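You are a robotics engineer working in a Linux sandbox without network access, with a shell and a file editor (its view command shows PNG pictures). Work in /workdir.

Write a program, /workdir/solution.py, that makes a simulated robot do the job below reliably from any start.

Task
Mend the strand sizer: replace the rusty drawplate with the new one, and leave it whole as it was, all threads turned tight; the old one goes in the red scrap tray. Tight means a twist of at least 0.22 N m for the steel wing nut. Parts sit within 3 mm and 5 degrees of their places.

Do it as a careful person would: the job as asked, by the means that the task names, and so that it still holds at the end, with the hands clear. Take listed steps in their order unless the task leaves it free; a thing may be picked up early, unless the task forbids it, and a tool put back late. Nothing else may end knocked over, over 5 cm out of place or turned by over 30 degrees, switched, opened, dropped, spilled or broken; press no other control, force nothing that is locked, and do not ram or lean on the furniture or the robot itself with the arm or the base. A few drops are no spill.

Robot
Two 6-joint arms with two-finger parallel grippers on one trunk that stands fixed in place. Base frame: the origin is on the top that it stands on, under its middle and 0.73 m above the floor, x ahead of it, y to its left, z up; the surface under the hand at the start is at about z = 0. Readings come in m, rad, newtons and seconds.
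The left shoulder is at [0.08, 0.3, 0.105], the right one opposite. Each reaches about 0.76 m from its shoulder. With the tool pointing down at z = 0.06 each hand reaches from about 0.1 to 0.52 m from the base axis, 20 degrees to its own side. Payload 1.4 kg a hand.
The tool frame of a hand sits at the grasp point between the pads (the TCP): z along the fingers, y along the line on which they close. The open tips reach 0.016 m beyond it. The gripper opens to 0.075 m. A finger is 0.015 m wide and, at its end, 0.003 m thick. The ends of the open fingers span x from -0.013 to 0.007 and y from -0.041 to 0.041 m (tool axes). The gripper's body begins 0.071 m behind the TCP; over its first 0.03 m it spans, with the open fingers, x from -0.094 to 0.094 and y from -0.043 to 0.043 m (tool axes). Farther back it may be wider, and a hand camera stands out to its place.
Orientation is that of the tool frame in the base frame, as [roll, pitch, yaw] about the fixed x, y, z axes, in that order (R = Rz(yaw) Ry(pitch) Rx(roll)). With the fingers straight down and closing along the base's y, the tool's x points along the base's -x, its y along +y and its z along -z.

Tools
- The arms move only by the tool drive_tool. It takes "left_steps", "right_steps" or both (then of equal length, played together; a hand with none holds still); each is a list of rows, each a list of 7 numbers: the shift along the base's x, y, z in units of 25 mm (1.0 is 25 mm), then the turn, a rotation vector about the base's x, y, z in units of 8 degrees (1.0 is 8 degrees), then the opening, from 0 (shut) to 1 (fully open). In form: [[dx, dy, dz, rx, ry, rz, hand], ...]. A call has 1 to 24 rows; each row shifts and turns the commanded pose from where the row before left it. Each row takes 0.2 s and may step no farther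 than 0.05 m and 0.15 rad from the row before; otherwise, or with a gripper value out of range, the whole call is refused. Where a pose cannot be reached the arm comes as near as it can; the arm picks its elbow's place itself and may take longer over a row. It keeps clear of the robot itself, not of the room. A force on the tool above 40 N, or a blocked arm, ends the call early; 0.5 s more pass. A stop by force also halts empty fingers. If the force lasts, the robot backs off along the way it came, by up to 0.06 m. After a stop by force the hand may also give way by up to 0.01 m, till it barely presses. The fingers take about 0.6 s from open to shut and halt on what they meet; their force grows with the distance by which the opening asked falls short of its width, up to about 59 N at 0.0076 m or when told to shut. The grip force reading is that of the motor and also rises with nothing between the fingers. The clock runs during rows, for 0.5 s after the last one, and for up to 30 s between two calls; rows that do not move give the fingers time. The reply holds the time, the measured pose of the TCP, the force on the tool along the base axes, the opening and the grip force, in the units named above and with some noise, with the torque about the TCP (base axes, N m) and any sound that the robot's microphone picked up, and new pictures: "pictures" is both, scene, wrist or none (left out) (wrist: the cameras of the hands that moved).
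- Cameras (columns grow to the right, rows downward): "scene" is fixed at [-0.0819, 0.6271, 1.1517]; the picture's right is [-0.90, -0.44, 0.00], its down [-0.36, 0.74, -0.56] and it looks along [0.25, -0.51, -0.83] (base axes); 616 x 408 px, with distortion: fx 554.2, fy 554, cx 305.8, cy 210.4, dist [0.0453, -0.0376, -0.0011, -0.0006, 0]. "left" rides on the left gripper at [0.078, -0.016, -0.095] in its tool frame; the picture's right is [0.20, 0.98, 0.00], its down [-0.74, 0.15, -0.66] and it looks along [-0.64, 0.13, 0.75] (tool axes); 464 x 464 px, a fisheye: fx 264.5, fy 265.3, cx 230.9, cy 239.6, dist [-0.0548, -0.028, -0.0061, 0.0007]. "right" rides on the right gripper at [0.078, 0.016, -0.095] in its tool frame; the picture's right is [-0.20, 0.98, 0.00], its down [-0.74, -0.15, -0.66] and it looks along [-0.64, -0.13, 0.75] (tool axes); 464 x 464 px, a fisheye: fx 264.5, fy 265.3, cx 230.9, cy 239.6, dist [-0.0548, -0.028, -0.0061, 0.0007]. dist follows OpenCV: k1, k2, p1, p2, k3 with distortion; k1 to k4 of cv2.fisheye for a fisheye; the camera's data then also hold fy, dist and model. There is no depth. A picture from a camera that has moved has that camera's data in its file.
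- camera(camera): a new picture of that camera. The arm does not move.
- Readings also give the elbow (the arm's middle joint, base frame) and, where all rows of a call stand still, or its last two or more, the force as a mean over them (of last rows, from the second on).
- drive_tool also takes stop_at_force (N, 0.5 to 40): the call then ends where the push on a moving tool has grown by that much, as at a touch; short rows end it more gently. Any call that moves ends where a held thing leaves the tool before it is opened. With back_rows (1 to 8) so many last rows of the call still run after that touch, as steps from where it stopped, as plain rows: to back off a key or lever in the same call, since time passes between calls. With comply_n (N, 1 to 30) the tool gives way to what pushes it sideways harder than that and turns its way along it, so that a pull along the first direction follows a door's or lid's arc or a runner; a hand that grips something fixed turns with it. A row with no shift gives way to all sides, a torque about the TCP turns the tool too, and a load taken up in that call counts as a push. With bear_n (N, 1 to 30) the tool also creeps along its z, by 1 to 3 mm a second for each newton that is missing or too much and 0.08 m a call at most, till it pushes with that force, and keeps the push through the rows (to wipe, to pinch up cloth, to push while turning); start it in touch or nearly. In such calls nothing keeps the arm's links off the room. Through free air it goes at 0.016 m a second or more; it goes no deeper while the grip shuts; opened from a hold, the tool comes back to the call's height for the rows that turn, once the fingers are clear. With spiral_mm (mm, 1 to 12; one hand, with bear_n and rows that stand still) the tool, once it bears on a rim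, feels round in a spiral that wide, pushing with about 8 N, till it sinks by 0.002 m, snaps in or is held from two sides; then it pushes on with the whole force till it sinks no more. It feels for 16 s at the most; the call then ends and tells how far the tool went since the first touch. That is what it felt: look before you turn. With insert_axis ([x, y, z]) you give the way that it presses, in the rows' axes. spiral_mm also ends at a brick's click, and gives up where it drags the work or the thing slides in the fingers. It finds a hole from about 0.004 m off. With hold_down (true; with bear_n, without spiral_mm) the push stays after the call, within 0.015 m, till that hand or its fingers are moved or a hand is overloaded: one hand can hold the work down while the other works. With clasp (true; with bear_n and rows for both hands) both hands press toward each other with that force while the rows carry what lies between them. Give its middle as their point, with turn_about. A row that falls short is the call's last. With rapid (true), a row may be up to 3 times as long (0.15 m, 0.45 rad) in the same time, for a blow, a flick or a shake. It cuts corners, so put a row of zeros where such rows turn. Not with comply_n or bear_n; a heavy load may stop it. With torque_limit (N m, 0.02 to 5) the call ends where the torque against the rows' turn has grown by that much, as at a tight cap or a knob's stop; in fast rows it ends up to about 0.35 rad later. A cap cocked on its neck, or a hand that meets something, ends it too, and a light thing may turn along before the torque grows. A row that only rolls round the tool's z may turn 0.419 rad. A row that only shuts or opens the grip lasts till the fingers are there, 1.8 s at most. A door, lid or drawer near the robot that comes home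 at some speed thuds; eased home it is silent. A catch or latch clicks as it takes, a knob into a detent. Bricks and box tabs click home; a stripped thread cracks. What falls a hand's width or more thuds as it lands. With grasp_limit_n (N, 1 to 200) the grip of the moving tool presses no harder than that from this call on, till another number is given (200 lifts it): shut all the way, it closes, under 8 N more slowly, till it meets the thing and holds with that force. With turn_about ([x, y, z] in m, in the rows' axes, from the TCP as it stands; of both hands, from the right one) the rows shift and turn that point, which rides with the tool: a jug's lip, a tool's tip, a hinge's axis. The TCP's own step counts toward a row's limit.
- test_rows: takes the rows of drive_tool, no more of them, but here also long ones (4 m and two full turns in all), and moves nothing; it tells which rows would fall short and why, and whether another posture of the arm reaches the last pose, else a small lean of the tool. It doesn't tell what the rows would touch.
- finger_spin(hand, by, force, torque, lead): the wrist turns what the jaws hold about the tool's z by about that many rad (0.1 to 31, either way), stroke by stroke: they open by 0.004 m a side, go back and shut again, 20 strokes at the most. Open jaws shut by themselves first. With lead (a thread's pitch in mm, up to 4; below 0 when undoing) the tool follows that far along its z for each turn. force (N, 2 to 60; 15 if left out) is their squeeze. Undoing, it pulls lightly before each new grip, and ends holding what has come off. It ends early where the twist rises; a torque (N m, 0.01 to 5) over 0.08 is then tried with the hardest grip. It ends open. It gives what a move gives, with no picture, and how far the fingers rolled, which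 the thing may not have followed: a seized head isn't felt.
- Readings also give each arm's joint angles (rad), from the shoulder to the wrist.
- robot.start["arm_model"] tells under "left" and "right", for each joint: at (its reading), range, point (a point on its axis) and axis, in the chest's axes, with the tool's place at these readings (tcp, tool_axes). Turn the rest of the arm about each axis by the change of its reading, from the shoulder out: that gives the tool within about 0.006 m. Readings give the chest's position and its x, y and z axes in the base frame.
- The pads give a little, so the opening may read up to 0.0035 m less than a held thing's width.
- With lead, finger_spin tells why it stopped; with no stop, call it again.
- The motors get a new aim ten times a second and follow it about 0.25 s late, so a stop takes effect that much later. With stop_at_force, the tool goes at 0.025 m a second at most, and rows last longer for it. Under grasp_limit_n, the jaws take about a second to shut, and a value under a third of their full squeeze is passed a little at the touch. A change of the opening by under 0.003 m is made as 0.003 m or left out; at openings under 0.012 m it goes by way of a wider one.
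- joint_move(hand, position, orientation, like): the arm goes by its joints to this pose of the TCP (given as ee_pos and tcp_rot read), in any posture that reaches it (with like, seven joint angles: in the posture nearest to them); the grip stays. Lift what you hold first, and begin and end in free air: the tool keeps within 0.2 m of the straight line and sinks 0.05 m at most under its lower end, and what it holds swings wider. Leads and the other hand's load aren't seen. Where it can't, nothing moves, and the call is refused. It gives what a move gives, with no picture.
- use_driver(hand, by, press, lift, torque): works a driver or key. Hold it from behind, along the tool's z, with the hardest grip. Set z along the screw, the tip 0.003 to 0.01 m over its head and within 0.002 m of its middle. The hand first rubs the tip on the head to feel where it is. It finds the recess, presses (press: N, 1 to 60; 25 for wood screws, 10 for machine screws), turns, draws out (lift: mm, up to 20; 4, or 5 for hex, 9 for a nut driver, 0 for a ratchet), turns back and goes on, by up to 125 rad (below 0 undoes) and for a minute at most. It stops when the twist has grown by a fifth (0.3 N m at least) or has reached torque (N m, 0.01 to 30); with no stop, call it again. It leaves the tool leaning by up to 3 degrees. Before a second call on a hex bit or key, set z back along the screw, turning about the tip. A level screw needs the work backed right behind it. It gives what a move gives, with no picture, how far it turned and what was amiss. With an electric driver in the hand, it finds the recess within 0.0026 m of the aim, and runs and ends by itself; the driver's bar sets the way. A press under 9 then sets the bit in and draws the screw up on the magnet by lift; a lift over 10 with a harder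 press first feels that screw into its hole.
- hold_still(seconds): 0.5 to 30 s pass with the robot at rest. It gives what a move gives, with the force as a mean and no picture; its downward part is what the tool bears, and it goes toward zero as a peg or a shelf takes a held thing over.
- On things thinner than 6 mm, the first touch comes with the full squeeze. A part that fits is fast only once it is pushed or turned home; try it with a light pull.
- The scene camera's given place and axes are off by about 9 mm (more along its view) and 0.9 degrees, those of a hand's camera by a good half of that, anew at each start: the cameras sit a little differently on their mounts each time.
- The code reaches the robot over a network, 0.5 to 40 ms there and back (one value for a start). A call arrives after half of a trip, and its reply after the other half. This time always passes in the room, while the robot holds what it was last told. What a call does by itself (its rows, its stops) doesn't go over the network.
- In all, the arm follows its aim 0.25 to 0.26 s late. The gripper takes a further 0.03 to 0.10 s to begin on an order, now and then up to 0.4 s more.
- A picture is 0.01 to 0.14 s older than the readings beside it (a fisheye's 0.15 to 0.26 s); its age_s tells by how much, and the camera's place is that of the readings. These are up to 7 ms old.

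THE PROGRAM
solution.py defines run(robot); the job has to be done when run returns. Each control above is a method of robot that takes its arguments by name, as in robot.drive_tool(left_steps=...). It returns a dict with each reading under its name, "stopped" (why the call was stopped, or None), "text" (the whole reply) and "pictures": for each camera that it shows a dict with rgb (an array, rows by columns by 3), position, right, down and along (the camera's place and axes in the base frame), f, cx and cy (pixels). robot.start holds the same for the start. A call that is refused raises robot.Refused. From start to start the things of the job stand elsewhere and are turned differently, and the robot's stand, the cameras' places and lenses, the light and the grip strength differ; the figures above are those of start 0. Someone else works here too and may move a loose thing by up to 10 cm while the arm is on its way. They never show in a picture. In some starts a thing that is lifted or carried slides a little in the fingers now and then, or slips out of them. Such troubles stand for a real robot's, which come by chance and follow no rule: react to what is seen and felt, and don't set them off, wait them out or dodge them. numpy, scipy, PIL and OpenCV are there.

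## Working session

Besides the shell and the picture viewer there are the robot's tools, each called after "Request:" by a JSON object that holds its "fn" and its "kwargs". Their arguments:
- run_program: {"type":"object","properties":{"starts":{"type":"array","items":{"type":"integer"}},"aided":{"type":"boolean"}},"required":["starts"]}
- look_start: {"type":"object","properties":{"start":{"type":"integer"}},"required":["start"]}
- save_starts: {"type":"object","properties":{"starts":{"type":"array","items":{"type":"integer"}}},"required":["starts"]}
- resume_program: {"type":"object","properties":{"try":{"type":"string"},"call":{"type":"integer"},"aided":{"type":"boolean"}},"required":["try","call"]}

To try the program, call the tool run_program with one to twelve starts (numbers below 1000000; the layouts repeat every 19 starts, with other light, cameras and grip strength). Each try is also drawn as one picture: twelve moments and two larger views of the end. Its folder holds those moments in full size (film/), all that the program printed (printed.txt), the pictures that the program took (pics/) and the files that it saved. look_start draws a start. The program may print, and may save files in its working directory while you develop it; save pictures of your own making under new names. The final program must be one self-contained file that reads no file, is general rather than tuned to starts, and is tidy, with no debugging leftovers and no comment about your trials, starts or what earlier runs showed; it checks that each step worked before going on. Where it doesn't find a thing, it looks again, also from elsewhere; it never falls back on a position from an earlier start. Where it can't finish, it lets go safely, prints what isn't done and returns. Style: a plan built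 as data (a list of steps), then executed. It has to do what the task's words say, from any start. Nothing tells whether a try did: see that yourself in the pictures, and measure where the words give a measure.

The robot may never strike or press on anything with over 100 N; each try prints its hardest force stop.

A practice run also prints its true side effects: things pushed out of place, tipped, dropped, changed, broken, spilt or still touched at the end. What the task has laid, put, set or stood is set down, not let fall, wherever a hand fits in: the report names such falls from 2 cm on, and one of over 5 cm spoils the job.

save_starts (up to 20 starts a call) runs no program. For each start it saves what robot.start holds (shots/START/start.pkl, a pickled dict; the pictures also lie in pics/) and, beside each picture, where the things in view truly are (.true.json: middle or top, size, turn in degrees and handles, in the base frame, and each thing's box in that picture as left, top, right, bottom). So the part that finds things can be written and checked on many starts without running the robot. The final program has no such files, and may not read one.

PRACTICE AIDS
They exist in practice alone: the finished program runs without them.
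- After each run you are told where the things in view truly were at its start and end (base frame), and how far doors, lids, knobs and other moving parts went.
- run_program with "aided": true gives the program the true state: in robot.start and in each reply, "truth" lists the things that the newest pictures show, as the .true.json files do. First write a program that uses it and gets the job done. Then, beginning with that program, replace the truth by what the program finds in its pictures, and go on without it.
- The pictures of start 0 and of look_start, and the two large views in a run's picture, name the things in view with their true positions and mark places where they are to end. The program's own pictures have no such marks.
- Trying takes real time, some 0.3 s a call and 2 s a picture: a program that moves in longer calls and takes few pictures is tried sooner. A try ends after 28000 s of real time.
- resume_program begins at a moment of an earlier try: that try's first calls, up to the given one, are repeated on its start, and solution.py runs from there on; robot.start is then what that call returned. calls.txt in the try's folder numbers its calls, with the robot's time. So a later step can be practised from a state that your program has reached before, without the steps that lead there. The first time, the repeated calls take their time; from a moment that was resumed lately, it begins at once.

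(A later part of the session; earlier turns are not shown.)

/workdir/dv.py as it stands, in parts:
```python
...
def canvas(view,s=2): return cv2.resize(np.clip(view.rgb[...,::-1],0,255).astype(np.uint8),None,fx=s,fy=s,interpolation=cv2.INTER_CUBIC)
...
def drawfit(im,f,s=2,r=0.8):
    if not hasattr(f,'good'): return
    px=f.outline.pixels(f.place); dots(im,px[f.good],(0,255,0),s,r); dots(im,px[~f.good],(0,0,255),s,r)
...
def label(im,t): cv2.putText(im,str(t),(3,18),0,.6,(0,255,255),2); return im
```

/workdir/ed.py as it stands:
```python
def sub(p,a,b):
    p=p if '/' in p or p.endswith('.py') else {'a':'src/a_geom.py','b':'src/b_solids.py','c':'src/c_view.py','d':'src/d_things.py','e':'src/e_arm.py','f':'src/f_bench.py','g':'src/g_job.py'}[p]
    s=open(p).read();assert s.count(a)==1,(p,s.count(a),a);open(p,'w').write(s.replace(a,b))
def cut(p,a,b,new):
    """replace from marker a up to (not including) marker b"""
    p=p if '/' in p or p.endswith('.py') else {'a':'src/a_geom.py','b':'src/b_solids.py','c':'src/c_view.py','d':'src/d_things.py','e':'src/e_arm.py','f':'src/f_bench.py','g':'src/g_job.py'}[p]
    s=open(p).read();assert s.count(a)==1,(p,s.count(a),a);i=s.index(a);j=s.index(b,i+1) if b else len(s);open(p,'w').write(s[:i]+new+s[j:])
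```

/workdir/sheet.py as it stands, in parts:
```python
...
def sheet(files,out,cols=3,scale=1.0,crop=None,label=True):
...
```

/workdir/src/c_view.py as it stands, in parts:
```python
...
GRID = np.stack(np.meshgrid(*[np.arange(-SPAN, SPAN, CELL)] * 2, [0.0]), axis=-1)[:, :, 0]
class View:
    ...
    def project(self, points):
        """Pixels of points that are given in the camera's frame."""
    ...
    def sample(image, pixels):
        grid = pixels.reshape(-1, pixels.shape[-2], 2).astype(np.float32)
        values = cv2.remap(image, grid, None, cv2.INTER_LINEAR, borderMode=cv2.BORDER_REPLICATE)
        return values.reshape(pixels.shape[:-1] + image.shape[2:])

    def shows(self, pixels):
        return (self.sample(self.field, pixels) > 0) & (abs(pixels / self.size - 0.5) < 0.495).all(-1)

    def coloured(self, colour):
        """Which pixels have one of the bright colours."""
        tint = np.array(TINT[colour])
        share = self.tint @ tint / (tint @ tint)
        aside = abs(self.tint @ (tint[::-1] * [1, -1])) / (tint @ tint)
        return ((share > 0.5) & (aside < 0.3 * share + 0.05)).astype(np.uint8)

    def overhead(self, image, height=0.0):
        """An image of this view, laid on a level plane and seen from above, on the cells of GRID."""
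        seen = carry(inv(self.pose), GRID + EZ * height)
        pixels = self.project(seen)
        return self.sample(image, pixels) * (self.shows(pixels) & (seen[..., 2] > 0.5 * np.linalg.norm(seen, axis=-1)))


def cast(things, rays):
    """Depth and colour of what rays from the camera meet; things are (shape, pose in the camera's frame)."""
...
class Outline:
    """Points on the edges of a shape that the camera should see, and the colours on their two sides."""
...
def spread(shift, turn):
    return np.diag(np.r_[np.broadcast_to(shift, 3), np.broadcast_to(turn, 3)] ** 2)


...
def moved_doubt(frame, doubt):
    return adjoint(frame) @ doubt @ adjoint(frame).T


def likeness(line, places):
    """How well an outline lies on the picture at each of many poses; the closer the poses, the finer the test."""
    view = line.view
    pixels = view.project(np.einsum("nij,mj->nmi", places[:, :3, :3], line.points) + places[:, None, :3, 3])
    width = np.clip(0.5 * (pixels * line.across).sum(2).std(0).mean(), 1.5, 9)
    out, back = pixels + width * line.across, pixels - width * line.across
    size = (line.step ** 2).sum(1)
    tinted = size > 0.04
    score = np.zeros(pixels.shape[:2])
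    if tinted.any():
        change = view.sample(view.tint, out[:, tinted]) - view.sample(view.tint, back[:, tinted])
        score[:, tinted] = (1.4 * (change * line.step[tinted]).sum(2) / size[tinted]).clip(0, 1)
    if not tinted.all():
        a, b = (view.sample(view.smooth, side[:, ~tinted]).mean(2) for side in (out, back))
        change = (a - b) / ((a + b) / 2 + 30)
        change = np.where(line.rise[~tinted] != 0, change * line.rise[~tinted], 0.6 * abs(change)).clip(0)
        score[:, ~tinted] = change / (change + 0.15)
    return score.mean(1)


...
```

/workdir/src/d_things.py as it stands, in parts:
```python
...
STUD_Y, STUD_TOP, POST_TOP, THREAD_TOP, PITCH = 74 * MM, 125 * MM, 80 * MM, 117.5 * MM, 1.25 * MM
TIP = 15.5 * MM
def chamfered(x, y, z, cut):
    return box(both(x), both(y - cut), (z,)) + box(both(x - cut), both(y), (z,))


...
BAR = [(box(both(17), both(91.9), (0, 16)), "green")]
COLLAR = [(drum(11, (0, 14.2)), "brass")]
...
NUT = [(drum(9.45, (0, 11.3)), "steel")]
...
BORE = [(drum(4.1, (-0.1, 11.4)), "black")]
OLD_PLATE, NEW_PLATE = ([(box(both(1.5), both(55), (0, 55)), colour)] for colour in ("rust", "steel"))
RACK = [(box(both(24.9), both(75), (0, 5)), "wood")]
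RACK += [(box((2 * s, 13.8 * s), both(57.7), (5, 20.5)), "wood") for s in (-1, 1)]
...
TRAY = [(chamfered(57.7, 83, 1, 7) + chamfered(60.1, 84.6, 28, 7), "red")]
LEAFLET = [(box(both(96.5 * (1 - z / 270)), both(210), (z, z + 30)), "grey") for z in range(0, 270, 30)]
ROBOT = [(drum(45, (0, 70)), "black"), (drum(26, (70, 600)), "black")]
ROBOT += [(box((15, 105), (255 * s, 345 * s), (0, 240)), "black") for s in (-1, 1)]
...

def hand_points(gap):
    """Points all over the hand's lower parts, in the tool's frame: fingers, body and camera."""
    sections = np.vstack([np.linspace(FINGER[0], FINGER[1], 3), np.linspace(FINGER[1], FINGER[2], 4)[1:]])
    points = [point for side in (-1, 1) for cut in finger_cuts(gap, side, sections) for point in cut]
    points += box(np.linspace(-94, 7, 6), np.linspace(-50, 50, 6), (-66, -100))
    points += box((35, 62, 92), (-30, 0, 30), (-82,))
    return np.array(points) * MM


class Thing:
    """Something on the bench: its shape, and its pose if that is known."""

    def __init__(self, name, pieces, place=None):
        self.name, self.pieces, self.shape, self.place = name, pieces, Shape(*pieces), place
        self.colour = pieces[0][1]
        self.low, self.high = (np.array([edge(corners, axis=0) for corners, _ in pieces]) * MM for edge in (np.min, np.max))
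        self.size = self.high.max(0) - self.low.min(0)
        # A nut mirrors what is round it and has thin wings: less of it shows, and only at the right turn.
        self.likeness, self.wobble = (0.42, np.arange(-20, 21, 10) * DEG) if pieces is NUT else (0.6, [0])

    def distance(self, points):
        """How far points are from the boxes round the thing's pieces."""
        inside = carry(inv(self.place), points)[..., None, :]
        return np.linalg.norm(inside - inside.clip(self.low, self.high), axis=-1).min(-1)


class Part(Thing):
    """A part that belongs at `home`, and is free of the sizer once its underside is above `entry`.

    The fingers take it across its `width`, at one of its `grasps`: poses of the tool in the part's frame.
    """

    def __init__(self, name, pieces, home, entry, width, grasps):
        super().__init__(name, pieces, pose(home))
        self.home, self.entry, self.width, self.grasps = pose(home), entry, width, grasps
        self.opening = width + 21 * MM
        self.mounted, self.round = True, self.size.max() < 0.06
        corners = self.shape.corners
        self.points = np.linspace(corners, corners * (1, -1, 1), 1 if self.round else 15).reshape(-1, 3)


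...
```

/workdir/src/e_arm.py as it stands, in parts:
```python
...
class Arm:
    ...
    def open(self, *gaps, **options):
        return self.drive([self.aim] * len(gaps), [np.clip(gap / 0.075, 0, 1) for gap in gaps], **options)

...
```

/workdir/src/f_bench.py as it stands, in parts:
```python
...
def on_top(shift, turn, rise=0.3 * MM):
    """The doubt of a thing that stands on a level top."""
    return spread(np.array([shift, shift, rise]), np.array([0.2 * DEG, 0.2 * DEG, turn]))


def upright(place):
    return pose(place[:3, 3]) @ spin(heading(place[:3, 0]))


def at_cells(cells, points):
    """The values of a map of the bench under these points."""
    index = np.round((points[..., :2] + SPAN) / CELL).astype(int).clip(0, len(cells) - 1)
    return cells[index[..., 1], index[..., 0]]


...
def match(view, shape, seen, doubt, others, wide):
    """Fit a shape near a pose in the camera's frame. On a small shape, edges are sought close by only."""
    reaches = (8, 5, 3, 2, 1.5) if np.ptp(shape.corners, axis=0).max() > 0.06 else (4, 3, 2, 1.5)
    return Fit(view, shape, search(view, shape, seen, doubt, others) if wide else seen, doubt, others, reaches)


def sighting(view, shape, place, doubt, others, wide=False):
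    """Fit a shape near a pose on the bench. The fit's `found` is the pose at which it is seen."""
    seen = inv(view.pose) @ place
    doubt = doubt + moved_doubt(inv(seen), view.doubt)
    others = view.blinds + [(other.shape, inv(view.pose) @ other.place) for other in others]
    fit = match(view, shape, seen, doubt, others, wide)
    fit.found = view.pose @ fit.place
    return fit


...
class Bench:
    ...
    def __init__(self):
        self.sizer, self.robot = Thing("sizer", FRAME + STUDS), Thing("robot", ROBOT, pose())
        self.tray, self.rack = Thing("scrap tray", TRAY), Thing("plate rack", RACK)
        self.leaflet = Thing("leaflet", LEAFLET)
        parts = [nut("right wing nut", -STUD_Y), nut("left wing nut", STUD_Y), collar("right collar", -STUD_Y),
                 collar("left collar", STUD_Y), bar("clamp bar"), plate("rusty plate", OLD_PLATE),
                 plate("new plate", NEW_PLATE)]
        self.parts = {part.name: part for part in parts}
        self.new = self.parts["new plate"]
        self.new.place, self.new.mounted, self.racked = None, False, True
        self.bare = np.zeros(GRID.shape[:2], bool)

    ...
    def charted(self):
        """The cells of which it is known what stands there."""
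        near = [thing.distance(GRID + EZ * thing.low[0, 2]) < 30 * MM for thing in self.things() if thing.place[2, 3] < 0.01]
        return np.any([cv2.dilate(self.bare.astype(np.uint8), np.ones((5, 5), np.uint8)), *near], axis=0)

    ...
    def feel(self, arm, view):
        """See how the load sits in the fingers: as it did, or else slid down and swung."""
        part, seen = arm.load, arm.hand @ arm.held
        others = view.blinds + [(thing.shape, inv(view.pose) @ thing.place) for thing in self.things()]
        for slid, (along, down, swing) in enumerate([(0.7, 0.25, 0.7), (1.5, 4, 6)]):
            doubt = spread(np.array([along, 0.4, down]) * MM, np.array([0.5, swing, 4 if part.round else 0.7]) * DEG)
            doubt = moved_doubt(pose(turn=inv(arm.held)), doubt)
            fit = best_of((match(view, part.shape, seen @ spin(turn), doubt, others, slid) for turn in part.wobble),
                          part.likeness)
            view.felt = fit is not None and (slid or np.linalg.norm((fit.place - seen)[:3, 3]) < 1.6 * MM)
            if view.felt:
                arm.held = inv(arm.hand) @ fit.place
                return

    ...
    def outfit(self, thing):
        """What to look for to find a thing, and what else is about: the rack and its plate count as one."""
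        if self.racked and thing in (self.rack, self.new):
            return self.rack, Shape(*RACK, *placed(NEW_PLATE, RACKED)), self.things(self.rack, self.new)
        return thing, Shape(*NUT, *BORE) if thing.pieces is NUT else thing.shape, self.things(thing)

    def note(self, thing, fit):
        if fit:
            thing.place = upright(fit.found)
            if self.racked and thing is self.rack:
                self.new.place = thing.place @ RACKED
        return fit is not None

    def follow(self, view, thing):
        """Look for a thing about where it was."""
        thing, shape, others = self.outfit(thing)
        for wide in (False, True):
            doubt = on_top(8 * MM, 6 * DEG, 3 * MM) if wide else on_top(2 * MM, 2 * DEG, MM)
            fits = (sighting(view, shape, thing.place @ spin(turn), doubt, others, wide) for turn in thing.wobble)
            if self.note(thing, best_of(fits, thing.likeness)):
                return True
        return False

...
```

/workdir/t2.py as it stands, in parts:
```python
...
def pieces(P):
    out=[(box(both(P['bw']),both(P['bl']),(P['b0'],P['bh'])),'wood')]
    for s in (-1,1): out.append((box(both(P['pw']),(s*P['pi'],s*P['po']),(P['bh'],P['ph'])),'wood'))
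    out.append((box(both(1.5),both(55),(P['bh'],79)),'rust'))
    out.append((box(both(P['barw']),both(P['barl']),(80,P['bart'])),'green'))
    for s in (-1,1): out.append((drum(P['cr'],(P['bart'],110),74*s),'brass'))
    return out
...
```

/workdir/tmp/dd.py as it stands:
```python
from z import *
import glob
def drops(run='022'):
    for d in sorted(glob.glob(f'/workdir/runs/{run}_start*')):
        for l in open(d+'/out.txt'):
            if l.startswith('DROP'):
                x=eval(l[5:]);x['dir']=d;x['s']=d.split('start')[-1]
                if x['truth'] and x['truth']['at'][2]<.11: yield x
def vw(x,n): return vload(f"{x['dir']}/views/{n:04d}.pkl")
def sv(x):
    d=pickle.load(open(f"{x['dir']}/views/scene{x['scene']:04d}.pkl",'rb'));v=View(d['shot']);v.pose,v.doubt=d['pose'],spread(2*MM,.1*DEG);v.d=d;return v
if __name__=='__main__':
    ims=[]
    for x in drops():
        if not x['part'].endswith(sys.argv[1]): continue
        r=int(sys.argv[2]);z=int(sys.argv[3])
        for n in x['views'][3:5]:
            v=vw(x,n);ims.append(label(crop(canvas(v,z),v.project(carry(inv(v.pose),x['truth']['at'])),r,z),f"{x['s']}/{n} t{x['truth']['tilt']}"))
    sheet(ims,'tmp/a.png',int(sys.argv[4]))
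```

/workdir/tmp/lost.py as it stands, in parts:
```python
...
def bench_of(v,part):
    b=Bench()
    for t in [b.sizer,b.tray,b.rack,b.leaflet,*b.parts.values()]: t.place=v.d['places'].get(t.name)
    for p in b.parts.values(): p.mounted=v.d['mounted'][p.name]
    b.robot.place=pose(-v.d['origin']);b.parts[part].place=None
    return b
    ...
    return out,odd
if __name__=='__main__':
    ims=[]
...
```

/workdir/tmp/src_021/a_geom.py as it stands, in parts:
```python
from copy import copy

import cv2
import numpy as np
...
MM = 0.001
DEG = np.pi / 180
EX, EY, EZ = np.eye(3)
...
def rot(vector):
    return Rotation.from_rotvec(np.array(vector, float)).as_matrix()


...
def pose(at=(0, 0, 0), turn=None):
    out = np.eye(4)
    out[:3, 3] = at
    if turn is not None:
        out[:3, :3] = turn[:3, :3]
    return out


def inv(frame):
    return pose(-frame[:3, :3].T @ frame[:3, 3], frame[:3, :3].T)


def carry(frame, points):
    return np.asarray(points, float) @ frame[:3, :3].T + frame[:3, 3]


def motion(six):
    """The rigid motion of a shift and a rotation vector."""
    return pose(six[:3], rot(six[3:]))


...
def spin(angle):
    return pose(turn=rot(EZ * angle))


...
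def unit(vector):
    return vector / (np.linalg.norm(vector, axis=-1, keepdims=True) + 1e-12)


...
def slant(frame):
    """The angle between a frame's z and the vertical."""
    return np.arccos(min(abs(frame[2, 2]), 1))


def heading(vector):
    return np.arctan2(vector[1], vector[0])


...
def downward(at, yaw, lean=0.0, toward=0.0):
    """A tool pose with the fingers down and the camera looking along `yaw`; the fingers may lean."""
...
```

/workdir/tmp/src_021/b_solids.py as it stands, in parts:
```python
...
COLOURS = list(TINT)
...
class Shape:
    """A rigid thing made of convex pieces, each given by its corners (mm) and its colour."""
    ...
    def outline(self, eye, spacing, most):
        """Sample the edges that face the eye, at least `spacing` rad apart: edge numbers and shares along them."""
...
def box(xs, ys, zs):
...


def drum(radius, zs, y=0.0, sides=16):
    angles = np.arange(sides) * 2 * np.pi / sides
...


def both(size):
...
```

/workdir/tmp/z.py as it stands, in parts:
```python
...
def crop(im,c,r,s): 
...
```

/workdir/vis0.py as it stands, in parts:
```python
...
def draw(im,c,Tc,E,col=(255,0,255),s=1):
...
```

View /workdir/tmp/a.png

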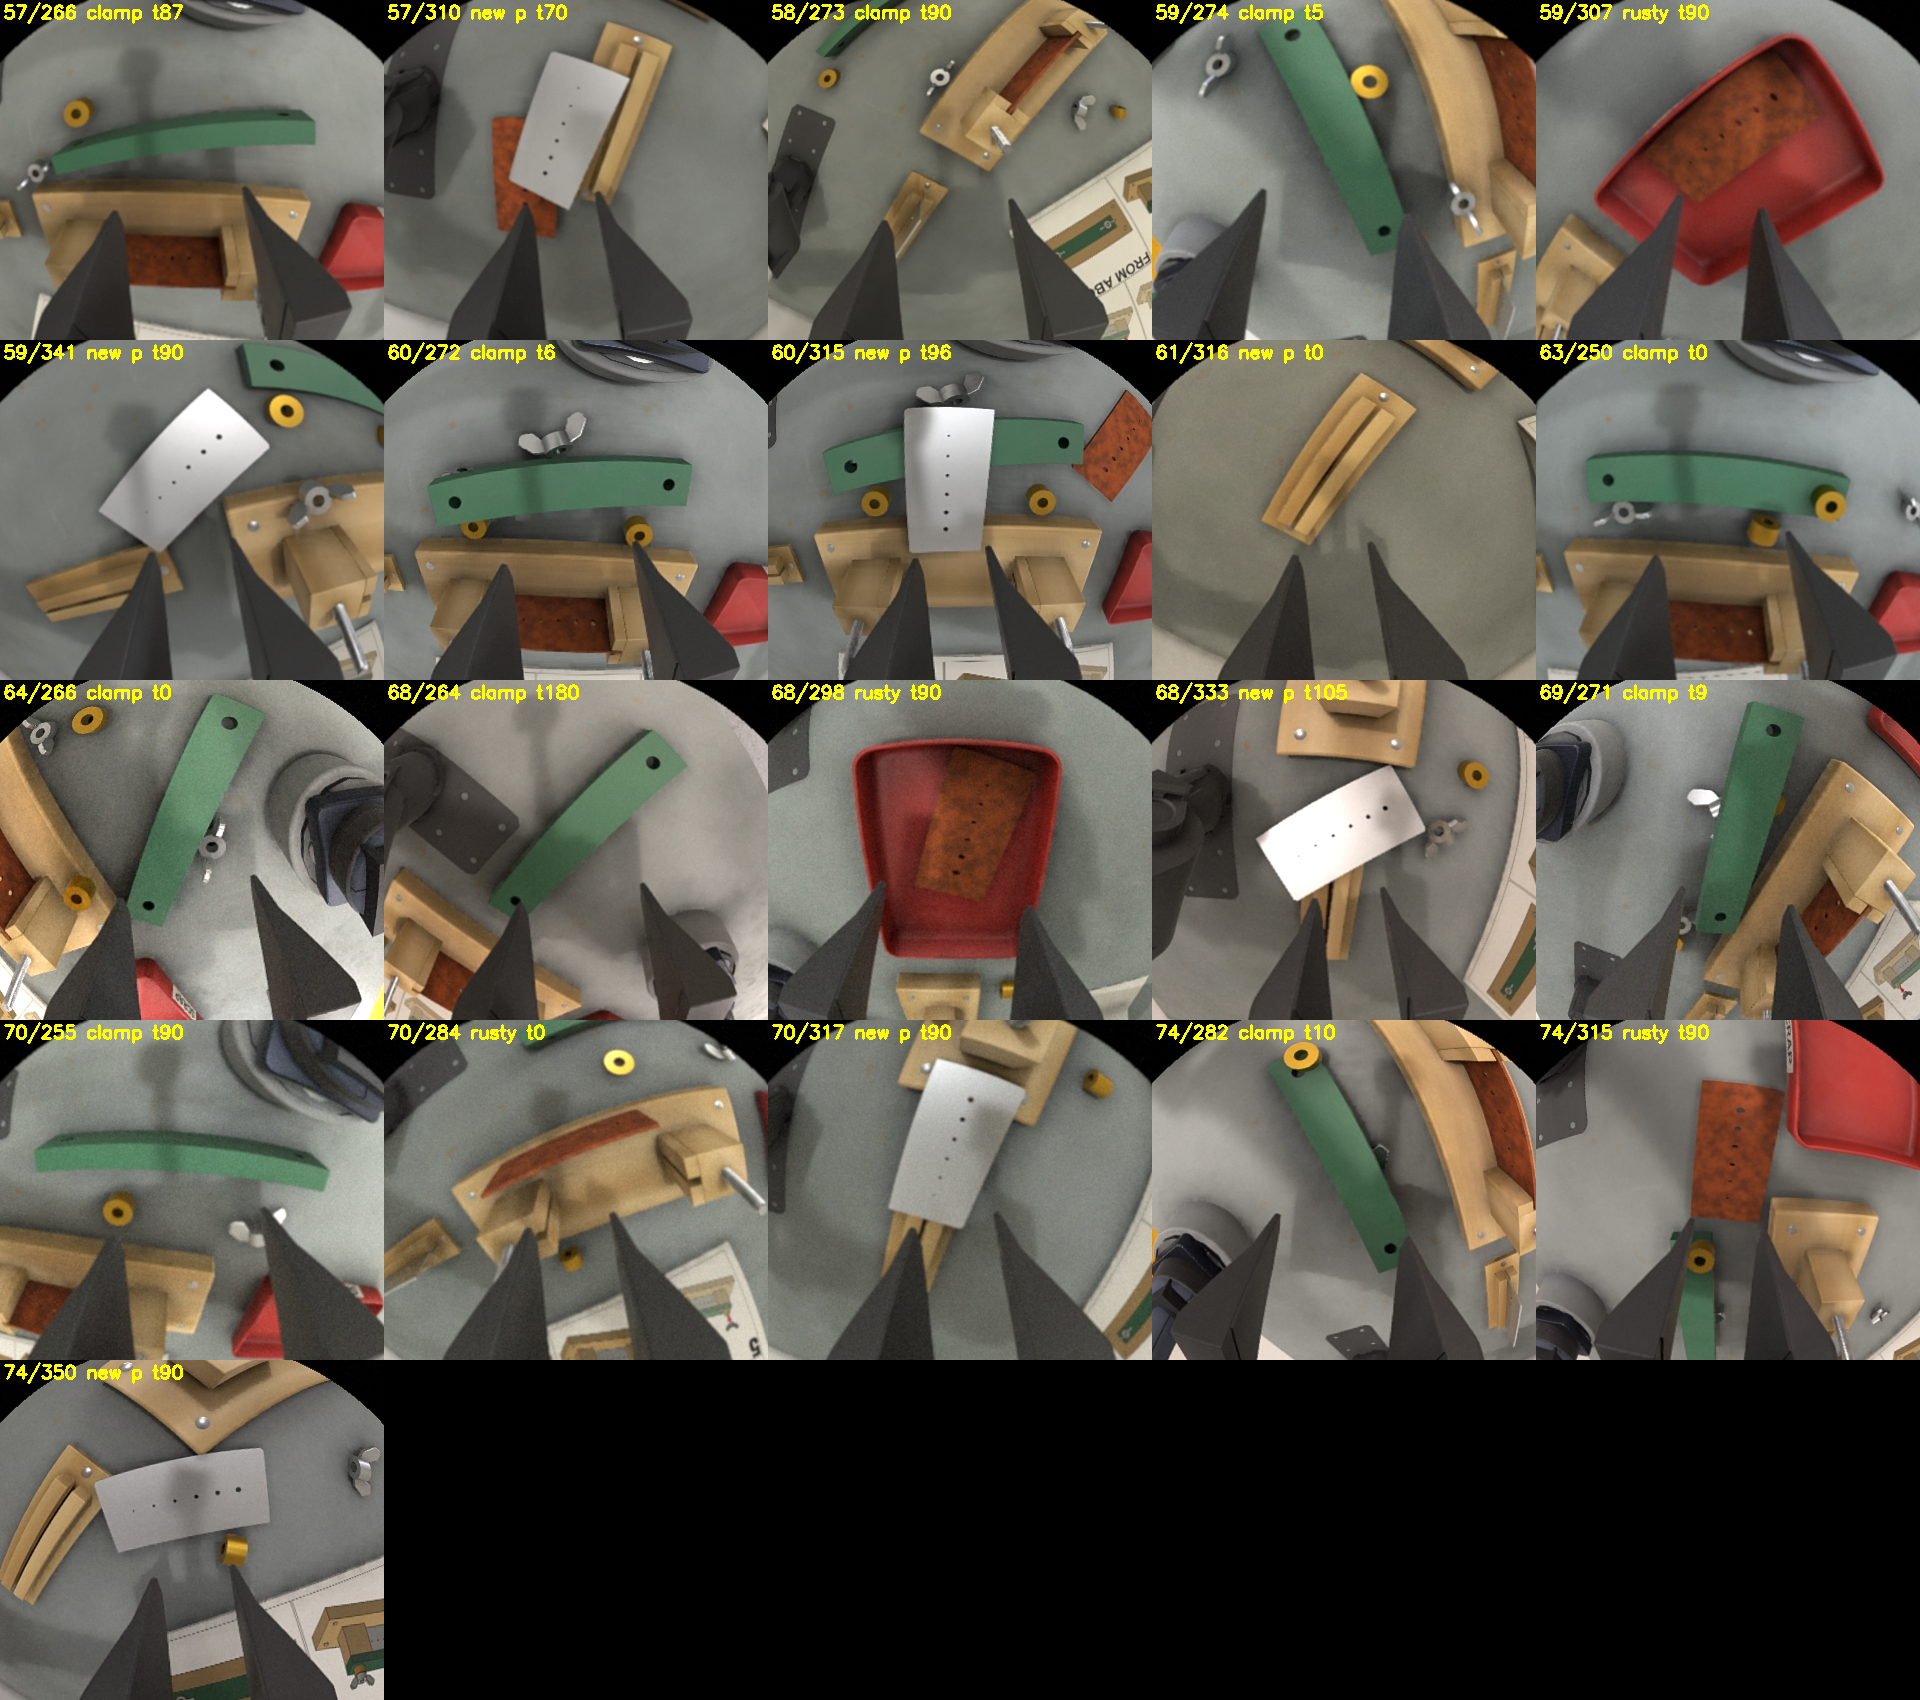

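```bash
cd /workdir && rm -rf tmp/src_022 && cp -r src tmp/src_022 && python3 - <<'E'
from ed import *
# ---- geometry
sub('a','''def heading(vector):''','''def upright(place):
    """A pose turned the shortest way till its z points up."""
    axis = np.cross(place[:3, 2], EZ)
    return pose(place[:3, 3], rot(unit(axis) * np.arccos(place[2, 2].clip(-1, 1))) @ place[:3, :3])


def heading(vector):''')
sub('f','''def upright(place):
    return pose(place[:3, 3]) @ spin(heading(place[:3, 0]))


''','')
# ---- search over several views
cut('c','def likeness(',None,'''def likeness(line, places, width=None):
    """How well an outline lies on the picture at each of many poses; the closer the poses, the finer the test."""
    view = line.view
    pixels = view.project(np.einsum("nij,mj->nmi", places[:, :3, :3], line.points) + places[:, None, :3, 3])
    width = width or np.clip(0.5 * (pixels * line.across).sum(2).std(0).mean(), 1.5, 9)
    out, back = pixels + width * line.across, pixels - width * line.across
    size = (line.step ** 2).sum(1)
    tinted = size > 0.04
    score = np.zeros(pixels.shape[:2])
    if tinted.any():
        change = view.sample(view.tint, out[:, tinted]) - view.sample(view.tint, back[:, tinted])
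        score[:, tinted] = (1.4 * (change * line.step[tinted]).sum(2) / size[tinted]).clip(0, 1)
    if not tinted.all():
        a, b = (view.sample(view.smooth, side[:, ~tinted]).mean(2) for side in (out, back))
        change = (a - b) / ((a + b) / 2 + 30)
        change = np.where(line.rise[~tinted] != 0, change * line.rise[~tinted], 0.6 * abs(change)).clip(0)
        score[:, ~tinted] = change / (change + 0.15)
    return score.mean(1)


def search(sights, shape, doubt, rounds=5, tries=900):
    """A rough correction of a pose with a wide doubt: random ones are drawn ever closer round the best of the last draw.

    A sight is a view, the shape's pose in the frame of its camera, and the other things in that frame.
    """
    chance = np.random.default_rng(0)
    stiff, mean, scatter = np.linalg.inv(doubt), np.zeros(6), doubt
    for _ in range(rounds):
        lines = [(Outline(view, shape, place @ motion(mean), others, most=400), place) for view, place, others in sights]
        lines = [(line, place) for line, place in lines if len(line.points) >= 8]
        if not lines:
            break
        for _ in range(2):
            sixes = mean + chance.standard_normal((tries, 6)) @ np.linalg.cholesky(scatter).T
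            moves = np.tile(np.eye(4), (tries, 1, 1))
            moves[:, :3, 3], moves[:, :3, :3] = sixes[:, :3], rot(sixes[:, 3:])
            score = np.mean([likeness(line, place @ moves) for line, place in lines], axis=0)
            best = sixes[np.argsort(0.002 * ((sixes @ stiff) * sixes).sum(1) - score)[:tries // 25]]
            mean, scatter = best[:tries // 75].mean(0), 1.3 * np.cov(best.T) + 1e-4 * doubt
    return motion(mean)
''')
sub('f','''search(view, shape, seen, doubt, others) if wide else seen''','''seen @ search([(view, seen, others)], shape, doubt) if wide else seen''')
sub('c','''    def overhead(self''','''    def among(self, things):
        """The shapes that may be in the way, with their poses in the camera's frame."""
        return self.blinds + [(thing.shape, inv(self.pose) @ thing.place) for thing in things]

    def overhead(self''')
sub('f','''    others = view.blinds + [(other.shape, inv(view.pose) @ other.place) for other in others]
    fit = match(view, shape, seen, doubt, others, wide)''','''    fit = match(view, shape, seen, doubt, view.among(others), wide)''')
sub('f','''        others = view.blinds + [(thing.shape, inv(view.pose) @ thing.place) for thing in self.things()]
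''','''        others = view.among(self.things())
''')
# ---- things
cut('d','BORE = ','RACK = ','''OLD_PLATE, NEW_PLATE = ([(box(both(1.5), both(55), (0, 55)), colour)] for colour in ("rust", "steel"))
''')
cut('d','TRAY = ','LEAFLET = ','''TRAY = [(box(both(58), both(83), (0, 4)), "red")]
TRAY += [(box((57 * s, 60 * s), both(84), (0, 30)), "red") for s in (-1, 1)]
TRAY += [(box(both(60), (82 * s, 85 * s), (0, 30)), "red") for s in (-1, 1)]
TRAY_HULL = [(chamfered(57.7, 83, 1, 7) + chamfered(60.1, 84.6, 28, 7), "red")]
''')
sub('d','''ROBOT = [(drum(45, (0, 70)), "black")''','''ROBOT = [(drum(48, (0, 70)), "black")''')
cut('d','def hand_points(',None,'''def hand_points(gap):
    """Points all over the hand, in the tool's frame: the fingers with a wide berth, its body, wrist and camera."""
    points = []
    for t in np.linspace(0, 1, 9):
        ys = gap / MM / 2 + np.array([3.6 * t, 2.9 + 24 * t])
        points += box(np.linspace(-6.7 - 87.3 * t, 5.3, 2 + int(4 * t)), (*ys, *-ys), (15.4 - 81.4 * t,))
    points += box(np.linspace(-94, 7, 6), np.linspace(-50, 50, 6), (-66,))
    points += box((-94, -44, 7), (-50, 0, 50), np.arange(-100, -230, -30))
    points += box((35, 62, 92), (-30, 0, 30), (-82, -115))
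    return np.array(points) * MM


class Thing:
    """Something on the bench: its shape, how it looks, and its pose if that is known."""

    def __init__(self, name, pieces, place=None, looks=None):
        self.name, self.pieces, self.place = name, pieces, place
        self.shape, self.looks, self.colour = Shape(*pieces), Shape(*(looks or pieces)), pieces[0][1]
        self.low, self.high = (np.array([edge(corners, axis=0) for corners, _ in pieces]) * MM for edge in (np.min, np.max))
        self.size, self.middle = self.high.max(0) - self.low.min(0), (self.high.max(0) + self.low.min(0)) / 2
        # A nut mirrors what is round it and has thin wings: less of it shows, and only at the right turn.
        self.likeness, self.wobble = (0.42, np.arange(-20, 21, 10) * DEG) if pieces is NUT else (0.6, [0])

    def distance(self, points):
        """How far points are from the boxes round the thing's pieces."""
        inside = carry(inv(self.place), points)[..., None, :]
        return np.linalg.norm(inside - inside.clip(self.low, self.high), axis=-1).min(-1)

    def doubt(self, place, shift, turn, rise, tip=0.2 * DEG):
        """The doubt of a pose on a level top, in the thing's own frame."""
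        return moved_doubt(pose(self.middle, inv(place)), spread(np.array([shift, shift, rise]), np.array([tip, tip, turn])))

    def laid(self, turn):
        """The pose in which the thing, turned like this, touches a level top with its middle over the origin."""
        corners = carry(pose(turn=turn), self.shape.corners - self.middle)
        return pose(-EZ * corners[:, 2].min(), turn) @ pose(-self.middle)


class Grasp:
    """The tool's pose in a part's frame, and the part's width there. A makeshift grasp only serves to set it up."""

    def __init__(self, tool, width, makeshift=0.0, spare=21 * MM):
        self.tool, self.width, self.makeshift, self.opening = tool, width, makeshift, min(width + spare, 0.075)


class Part(Thing):
    """A part that belongs at `home`, and is free of the sizer once its underside is above `entry`.

    `rests` are the ways in which it can lie: a turn, and after how many degrees round the vertical it looks the same.
    `pinches` are for a part that lies anyhow: the line on which the fingers close, a point on it, the width there,
    and how far the fingertips go beyond that line.
    """

    def __init__(self, name, pieces, bores, home, entry, grasps, rests, pinches):
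        super().__init__(name, pieces, pose(home), pieces + [(corners, "black") for corners in bores])
        self.home, self.entry, self.grasps, self.rests, self.pinches = pose(home), entry, grasps, rests, pinches
        self.mounted, self.round = True, self.size.max() < 0.06
        corners = self.shape.corners
        self.points = np.linspace(corners, corners * (1, -1, 1), 1 if self.round else 15).reshape(-1, 3)

    def makeshifts(self):
        """Grasps from above for the part as it lies."""
        down = self.place[2, :3] * -1
        for rank, (across, at, width, deepest) in enumerate(self.pinches):
            along = unit(down - across * (across @ down))
            if abs(across @ down) < 0.65:
                for way, pitch, depth, spare in product((-1, 1), (0, -20, 20), np.linspace(deepest, min(deepest, 0), 4), (21, 9)):
                    z = rot(across * pitch * DEG) @ along
                    tool = pose(at + z * (depth * MM - TIP), np.column_stack([np.cross(way * across, z), way * across, z]))
                    cost = 2 + rank + 0.02 * abs(pitch) + 0.3 * (deepest - depth) + 0.04 * (21 - spare)
                    yield Grasp(tool, width * MM, cost, spare * MM)


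def grasps_across(hold, width):
    """Grasps across a long part: at its middle or a little aside, upright or leaning along it."""
    return [Grasp(downward((0, -way * aside * MM, hold), way * np.pi / 2, lean * DEG, way * np.pi / 2), width)
            for way in (-1, 1) for aside in (0, 15) for lean in (-10, -5, 0, 5, 10, 15)]


def nut(name, y):
    grasps = [Grasp(downward(EZ * 19.5 * MM, yaw), 19 * MM) for yaw in (0, np.pi)]
    rests = [(np.eye(3), 180), (rot(EX * 121 * DEG), 360)]
    rests += [(rot(EX * 90 * DEG) @ rot(EZ * roll * DEG), 360) for roll in (-19, 0, 19)]
    pinches = [(EZ, EZ * 5.6 * MM, 11.3, -1), (EX, EZ * 16.2 * MM, 49, 8)]
    part = Part(name, NUT, [drum(4.1, (-0.1, 11.4))], (0, y, 110 * MM), STUD_TOP, grasps, rests, pinches)
    part.place = part.home @ spin(np.pi / 2)
    return part


def collar(name, y):
    grasps = [Grasp(downward(EZ * 18.5 * MM, yaw * DEG), 21.4 * MM) for yaw in range(0, 360, 30)]
    rests = [(np.eye(3), 1), (rot(EX * 90 * DEG), 180)]
    pinches = [(EZ, EZ * 7.1 * MM, 14.2, -0.5), (EX, EZ * 7.1 * MM, 21.4, 6)]
    return Part(name, COLLAR, [drum(4.4, (-0.1, 14.3))], (0, y, 96 * MM), STUD_TOP, grasps, rests, pinches)


def bar(name):
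    bores = [drum(4.5, (-0.1, 16.1), y) for y in both(74)]
    rests = [(np.eye(3), 180), (rot(EY * 90 * DEG), 180)]
    pinches = [(across, np.array([0, y, 8]) * MM, width, depth)
               for y in (0, -30, 30) for across, width, depth in ((EX, 34, 5), (EZ, 16, 0))]
    return Part(name, BAR, bores, (0, 0, POST_TOP), STUD_TOP, grasps_across(19.5 * MM, 34 * MM), rests, pinches)


def plate(name, pieces):
    rests = [(np.eye(3), 180), (rot(EY * 90 * DEG), 180)]
    pinches = [(EZ, np.array([0, y, 27.5]) * MM, 55, 4) for y in (0, -25, 25)]
    return Part(name, pieces, [], (0, 0, 24.3 * MM), POST_TOP, grasps_across(50 * MM, 3 * MM), rests, pinches)
''')
sub('a','from copy import copy\n','from copy import copy\nfrom itertools import product\n')
sub('f','''Thing("scrap tray", TRAY)''','''Thing("scrap tray", TRAY, looks=TRAY_HULL)''')
sub('f','''Shape(*NUT, *BORE) if thing.pieces is NUT else thing.shape''','''thing.looks''')
sub('f','''            thing.place = upright(fit.found)
''','''            thing.place = upright(fit.found) if slant(fit.found) < 3 * DEG else fit.found
''')
sub('f','''            doubt = on_top(8 * MM, 6 * DEG, 3 * MM) if wide else on_top(2 * MM, 2 * DEG, MM)
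''','''            doubt = thing.doubt(thing.place, *((8 * MM, 6 * DEG, 3 * MM) if wide else (2 * MM, 2 * DEG, MM)))
''')
open('src/f_bench.py','a').write('''
    # ---- looking for a part that has slipped or was moved

    def expected(self, view):
        """What each second pixel should show: the point, how far it is, and its colour (-1 for the bench)."""
        pixels = np.stack(np.meshgrid(*[np.arange(0, count, 2.0) for count in view.size]), axis=-1)
        rays, things = view.rays(pixels.reshape(-1, 2)), view.among([self.robot, *self.things()])
        depth, colour = np.hstack([cast(things, some) for some in np.array_split(rays, 12)])
        ways = rays @ view.pose[:3, :3].T
        floor = view.pose[2, 3] / np.maximum(-ways[:, 2], 1e-3)
        colour, depth = np.where(floor < depth, -1, colour), np.minimum(depth, floor)
        colour[~view.shows(pixels).ravel() | (-ways[:, 2] < 0.55)] = COLOURS.index("black")
        return [values.reshape(pixels.shape[:2] + values.shape[1:])
                for values in (view.pose[:3, 3] + ways * depth[:, None], depth, colour)]

    def oddities(self, view, part):
        """Where a picture shows something that could be this part, and no known thing: areas and points."""
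        points, depth, colour = self.expected(view)

        def within(codes, margin):
            return cv2.erode(np.isin(colour, codes).astype(np.uint8), np.ones((margin, margin), np.uint8))

        others = [COLOURS.index(name) for name in ("wood", "green", "red") if name != part.colour]
        if part.colour == "steel":
            grey = cv2.erode((np.linalg.norm(view.tint, axis=2) < 0.2).astype(np.uint8), np.ones((3, 3), np.uint8))
            edges = cv2.morphologyEx(np.log(view.smooth.mean(2) + 20), cv2.MORPH_GRADIENT, np.ones((3, 3), np.uint8))
            odd = grey[::2, ::2] * (((edges[::2, ::2] - 0.09) / 0.1).clip(0, 1) * within([-1], 5) + within(others, 3))
            odd *= (colour != -1) | at_cells(self.charted(), points)
        else:
            odd = view.coloured(part.colour)[::2, ::2] * within([-1, *others], 3)
        area = odd * (2 * depth / view.focal[0]) ** 2 * (abs(points) < 0.45).all(-1)
        points, area, found = points[area > 0], area[area > 0], []
        while len(area) and len(found) < 3:
            seeds = points[::1 + len(points) // 300]
            near = np.linalg.norm((seeds[:, None] - points)[..., :2], axis=2) < 0.6 * part.size.max()
            near = near[(near @ area).argmax()]
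            middle = np.average(points[near], 0, area[near])
            found.append((area[near].sum(), np.r_[middle[:2], np.median(points[near, 2])]))
            points, area = points[~near], area[~near]
        return [(size, at) for size, at in found if size > (8 * MM) ** 2]

    def tops(self, at, reach):
        """The heights of the level tops near a point on which something could lie."""
        around = at + np.array(box(*[(-reach, 0, reach)] * 2, [0]))
        heights = np.zeros(len(around))
        for thing in self.things(self.leaflet):
            inside = carry(inv(thing.place), around)[:, None, :2]
            under = ((inside > thing.low[:, :2]) & (inside < thing.high[:, :2])).all(2)
            under &= (thing.high - thing.low)[:, :2].min(1) > 10 * MM
            heights = np.maximum(heights, (under * (thing.high[:, 2] + thing.place[2, 3])).max(1) * (thing.place[2, 2] > 0.99))
        return np.unique(heights.round(3))

    def identify(self, views, part, at):
        """Find out from close pictures whether a part lies near a point, and how."""
        step, others = max(part.size.max() / 40, MM), self.things(part)
        shifts, guesses = np.array(box(*[np.arange(-10, 11) * step] * 2, [0])), []
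        for height, (turn, period) in product(self.tops(at, 3 * step), part.rests):
            for yaw in np.arange(0, period, 12) * DEG:
                places = np.tile(pose([*at[:2], height]) @ spin(yaw) @ part.laid(turn), (len(shifts), 1, 1))
                lines = [Outline(view, part.looks, inv(view.pose) @ places[0], view.blinds, most=150) for view in views]
                places[:, :3, 3] += shifts
                score = sum((likeness(line, inv(line.view.pose) @ places, 1.5 * step / MM)
                             for line in lines if len(line.points) > 20), np.zeros(len(places))) / len(views)
                guesses.append((score.max(), places[score.argmax()]))
        best, found = 0, None
        for score, place in sorted(guesses, key=lambda guess: -guess[0])[:6]:
            if not part.round:
                sights = [(view, inv(view.pose) @ place, view.among(others)) for view in views]
                place = place @ search(sights, part.looks, part.doubt(place, 2 * step, 5 * DEG, 3 * step, 9 * DEG), 7)
            doubt = part.doubt(place, 1.5 * MM, 5 * DEG, MM, 2 * DEG)
            fits = [sighting(view, part.looks, place, doubt, others) for view in views]
            seen = np.mean([min(fit.match, 3 * fit.firm) for fit in fits])
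            print('      guess', round(score, 2), [(round(fit.match, 2), round(fit.firm, 2)) for fit in fits], (place[:3, 3] / MM).round(), np.degrees(np.arccos(place[2, 2])).round()) if DEBUG else 0  # dev
            if seen > 0.75 * part.likeness + 0.07 * (part.pieces is NUT) and seen + score > best:
                best, found = seen + score, max(fits, key=lambda fit: fit.match)
        self.last = best, found  # dev
        return self.note(part, found)
DEBUG = False  # dev
''')
E
cat > tmp/ident.py <<'E'
from dd import *
import f_bench
from f_bench import *
from lost import bench_of
def desc(P): return f'tilt {np.degrees(np.arccos(P[2,2])):3.0f} yaw {np.degrees(heading(P[:3,0])):4.0f}'
if __name__=='__main__':
    ims=[];f_bench.DEBUG=len(sys.argv)>2
    for x in drops():
        if not x['part'].endswith(sys.argv[1]) or len(x['views'])<4 or (len(sys.argv)>2 and x['s']!=sys.argv[2]): continue
        c=np.array(x['truth']['at']);vs=[vw(x,n) for n in x['views'][3:6]];b=bench_of(vs[0],x['part']);part=b.parts[x['part']];b.racked=False
        b.bare[:]=np.linalg.norm(GRID+[.05,0,0],axis=2)<.3
        row=[];at=None
        for v in [vw(x,n) for n in x['views'][:3]]+vs:
            o=b.oddities(v,part);d=[np.linalg.norm((p-c)[:2])<.35*part.size.max()+.012 for m,p in o]
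            false=max([m for (m,p),g in zip(o,d) if not g],default=0)*1e6
            row.append(f"{o[d.index(True)][0]*1e6:.0f}/{false:.0f}" if True in d else f"-/{false:.0f}")
            if True in d and (at is None or v is vs[0]): at=o[d.index(True)][1]
        print(x['s'],x['part'][:5],f"t{x['truth']['tilt']}",*row,end=' | ')
        if at is None: print('no candidate');continue
        t0=time.time();ok=b.identify(vs,part,at)
        if not ok: print('NOT FOUND',(at-c)*1000);continue
        m,fit=b.last;P=part.place;mid=carry(P,part.middle)
        print(f"cand {((at-c)[:2]*1000).round()} {desc(P)} err {((mid-c)*1000).round(1)} merit {m:.2f} match {fit.match:.2f} {time.time()-t0:.0f}s")
        v=fit.outline.view;z=3 if part.round else 1;im=canvas(v,z);drawfit(im,fit,z,1);ims.append(label(crop(im,v.project(carry(inv(v.pose),c)),150//z,z),x['s']))
    sheet(ims,'tmp/a.png',6)
E
python3 tmp/ident.py ate; cp tmp/a.png tmp/b.png; python3 tmp/ident.py bar
```

```text
57 new p t70 -/1097 2314/890 1611/738 2274/228 2959/908 | cand [16.  7.] tilt  71 yaw    3 err [ 0.9  1.  -4.2] merit 1.50 match 0.99 13s
59 rusty t90 1409/0 3917/0 642/0 6018/0 6091/0 6179/0 | cand [ 3. -3.] tilt  90 yaw  -71 err [ 2.2 -1.4  0.4] merit 1.22 match 0.92 16s
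59 new p t90 1565/344 1625/946 1496/0 525/1463 1071/384 1164/479 | cand [ 17. -35.] tilt  88 yaw  -25 err [-0.1 -0.9  1.9] merit 1.37 match 0.98 18s
60 new p t96 1707/907 2367/547 1826/157 2444/424 2332/516 1802/399 | cand [19. -3.] tilt  94 yaw -103 err [-0.  -0.9  0.9] merit 1.35 match 0.98 24s
61 new p t0 -/2981 -/4421 -/4164 -/264 -/894 -/941 | no candidate
68 rusty t90 1256/0 3609/0 -/0 5975/0 6170/0 6020/0 | NOT FOUND [ 5.57 -4.78 -5.  ]
68 new p t105 -/1522 3300/795 2924/714 3158/561 2832/319 | cand [ -6. -14.] tilt 106 yaw  -92 err [0.5 0.7 1.5] merit 1.37 match 0.99 27s
70 rusty t0 390/0 2056/0 1161/0 2135/86 2370/140 453/0 | cand [ 9. -4.] tilt   0 yaw    0 err [ 0.5  0.1 -1.9] merit 1.18 match 0.99 34s
70 new p t90 1201/933 2757/1280 1004/579 3565/94 3654/464 3797/636 | cand [ 0. -5.] tilt  89 yaw   10 err [ 1.  -0.5  1. ] merit 1.32 match 0.98 39s
74 rusty t90 5392/0 5338/0 5345/0 5387/0 5610/0 5568/0 | cand [2. 1.] tilt  92 yaw   17 err [ 1.4  0.  -1. ] merit 1.68 match 0.97 41s
74 new p t90 1273/720 1019/367 1121/463 967/540 1241/582 1401/582 | cand [-3. -6.] tilt  92 yaw  -94 err [ 0.1 -0.   0.7] merit 1.57 match 0.99 41s
Still running in the background as job /tmp/bash_jobs.1000/e2aa3a7ab031 (pid 5042)./workdir/tmp/ident.py:5: RuntimeWarning: invalid value encountered in arccos
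  def desc(P): return f'tilt {np.degrees(np.arccos(P[2,2])):3.0f} yaw {np.degrees(heading(P[:3,0])):4.0f}'
```

```bash
cd /workdir; J=/tmp/bash_jobs.1000/e2aa3a7ab031; cat $J/rc 2>/dev/null; tail -n +12 $J/stdout; cat $J/stderr; ps aux --sort=-%cpu | head -5
```

```text
0
57 clamp t87 1551/0 3037/112 1504/0 5388/158 4752/120 | cand [10.  9.] tilt  88 yaw   85 err [-0.4 -1.2 -0.3] merit 1.58 match 0.90 34s
59 clamp t5 6173/275 6246/0 4605/0 6956/0 7398/0 7546/0 | cand [-3. -9.] tilt   6 yaw    1 err [-0.1  1.1 -0.7] merit 1.32 match 0.84 47s
60 clamp t6 3685/0 5273/0 2887/0 7855/0 6913/0 | cand [ 9. -8.] tilt   6 yaw    6 err [-0.5 -0.7  0.6] merit 1.29 match 0.81 37s
63 clamp t0 3394/0 4522/0 2694/0 6409/0 6156/0 | cand [ 3. -8.] tilt nan yaw    0 err [-0.4 -0.7  0.5] merit 1.38 match 0.82 30s
64 clamp t0 4489/0 5244/0 2416/0 6325/0 | cand [1. 2.] tilt nan yaw  136 err [ 0.4 -0.1  1.5] merit 1.40 match 0.76 13s
68 clamp t180 4672/0 921/0 4123/0 6140/0 6377/0 | cand [0. 3.] tilt   4 yaw   96 err [ 0.1  1.9 -1.4] merit 1.51 match 0.91 26s
69 clamp t9 1687/0 5692/0 1998/0 7750/0 8469/0 | cand [ 6. -8.] tilt   9 yaw   12 err [ 0.7 -0.4 -2.2] merit 1.43 match 0.85 28s
70 clamp t90 2824/0 2496/0 1567/0 4730/0 | cand [ 9. -4.] tilt  90 yaw  -94 err [ 0.3 -0.4 -0. ] merit 1.31 match 0.87 17s
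74 clamp t10 5306/291 5913/79 2882/0 6984/0 7709/148 7959/0 | cand [ -5. -20.] tilt  12 yaw   -1 err [ 0.  -0.7 -1.7] merit 1.15 match 0.76 43s
/workdir/tmp/ident.py:5: RuntimeWarning: invalid value encountered in arccos
  def desc(P): return f'tilt {np.degrees(np.arccos(P[2,2])):3.0f} yaw {np.degrees(heading(P[:3,0])):4.0f}'
USER       PID %CPU %MEM    VSZ   RSS TTY      STAT START   TIME COMMAND
root         1  0.3  0.3  65800 13628 ?        S<Ll 08:29   1:24 /process_api --firecracker-init --addr 0.0.0.0:2024 --max-ws-buffer-size 32768 --block-local-connections --log-vsock-port 5002 --control-vsock-port 5001 --listen-vsock-port 2024 --tcp-readiness-only --auth-required
root        43  0.0  0.0      0     0 ?        SN   08:29   0:03 [khugepaged]
root        15  0.0  0.0      0     0 ?        I    08:29   0:01 [rcu_preempt]
```

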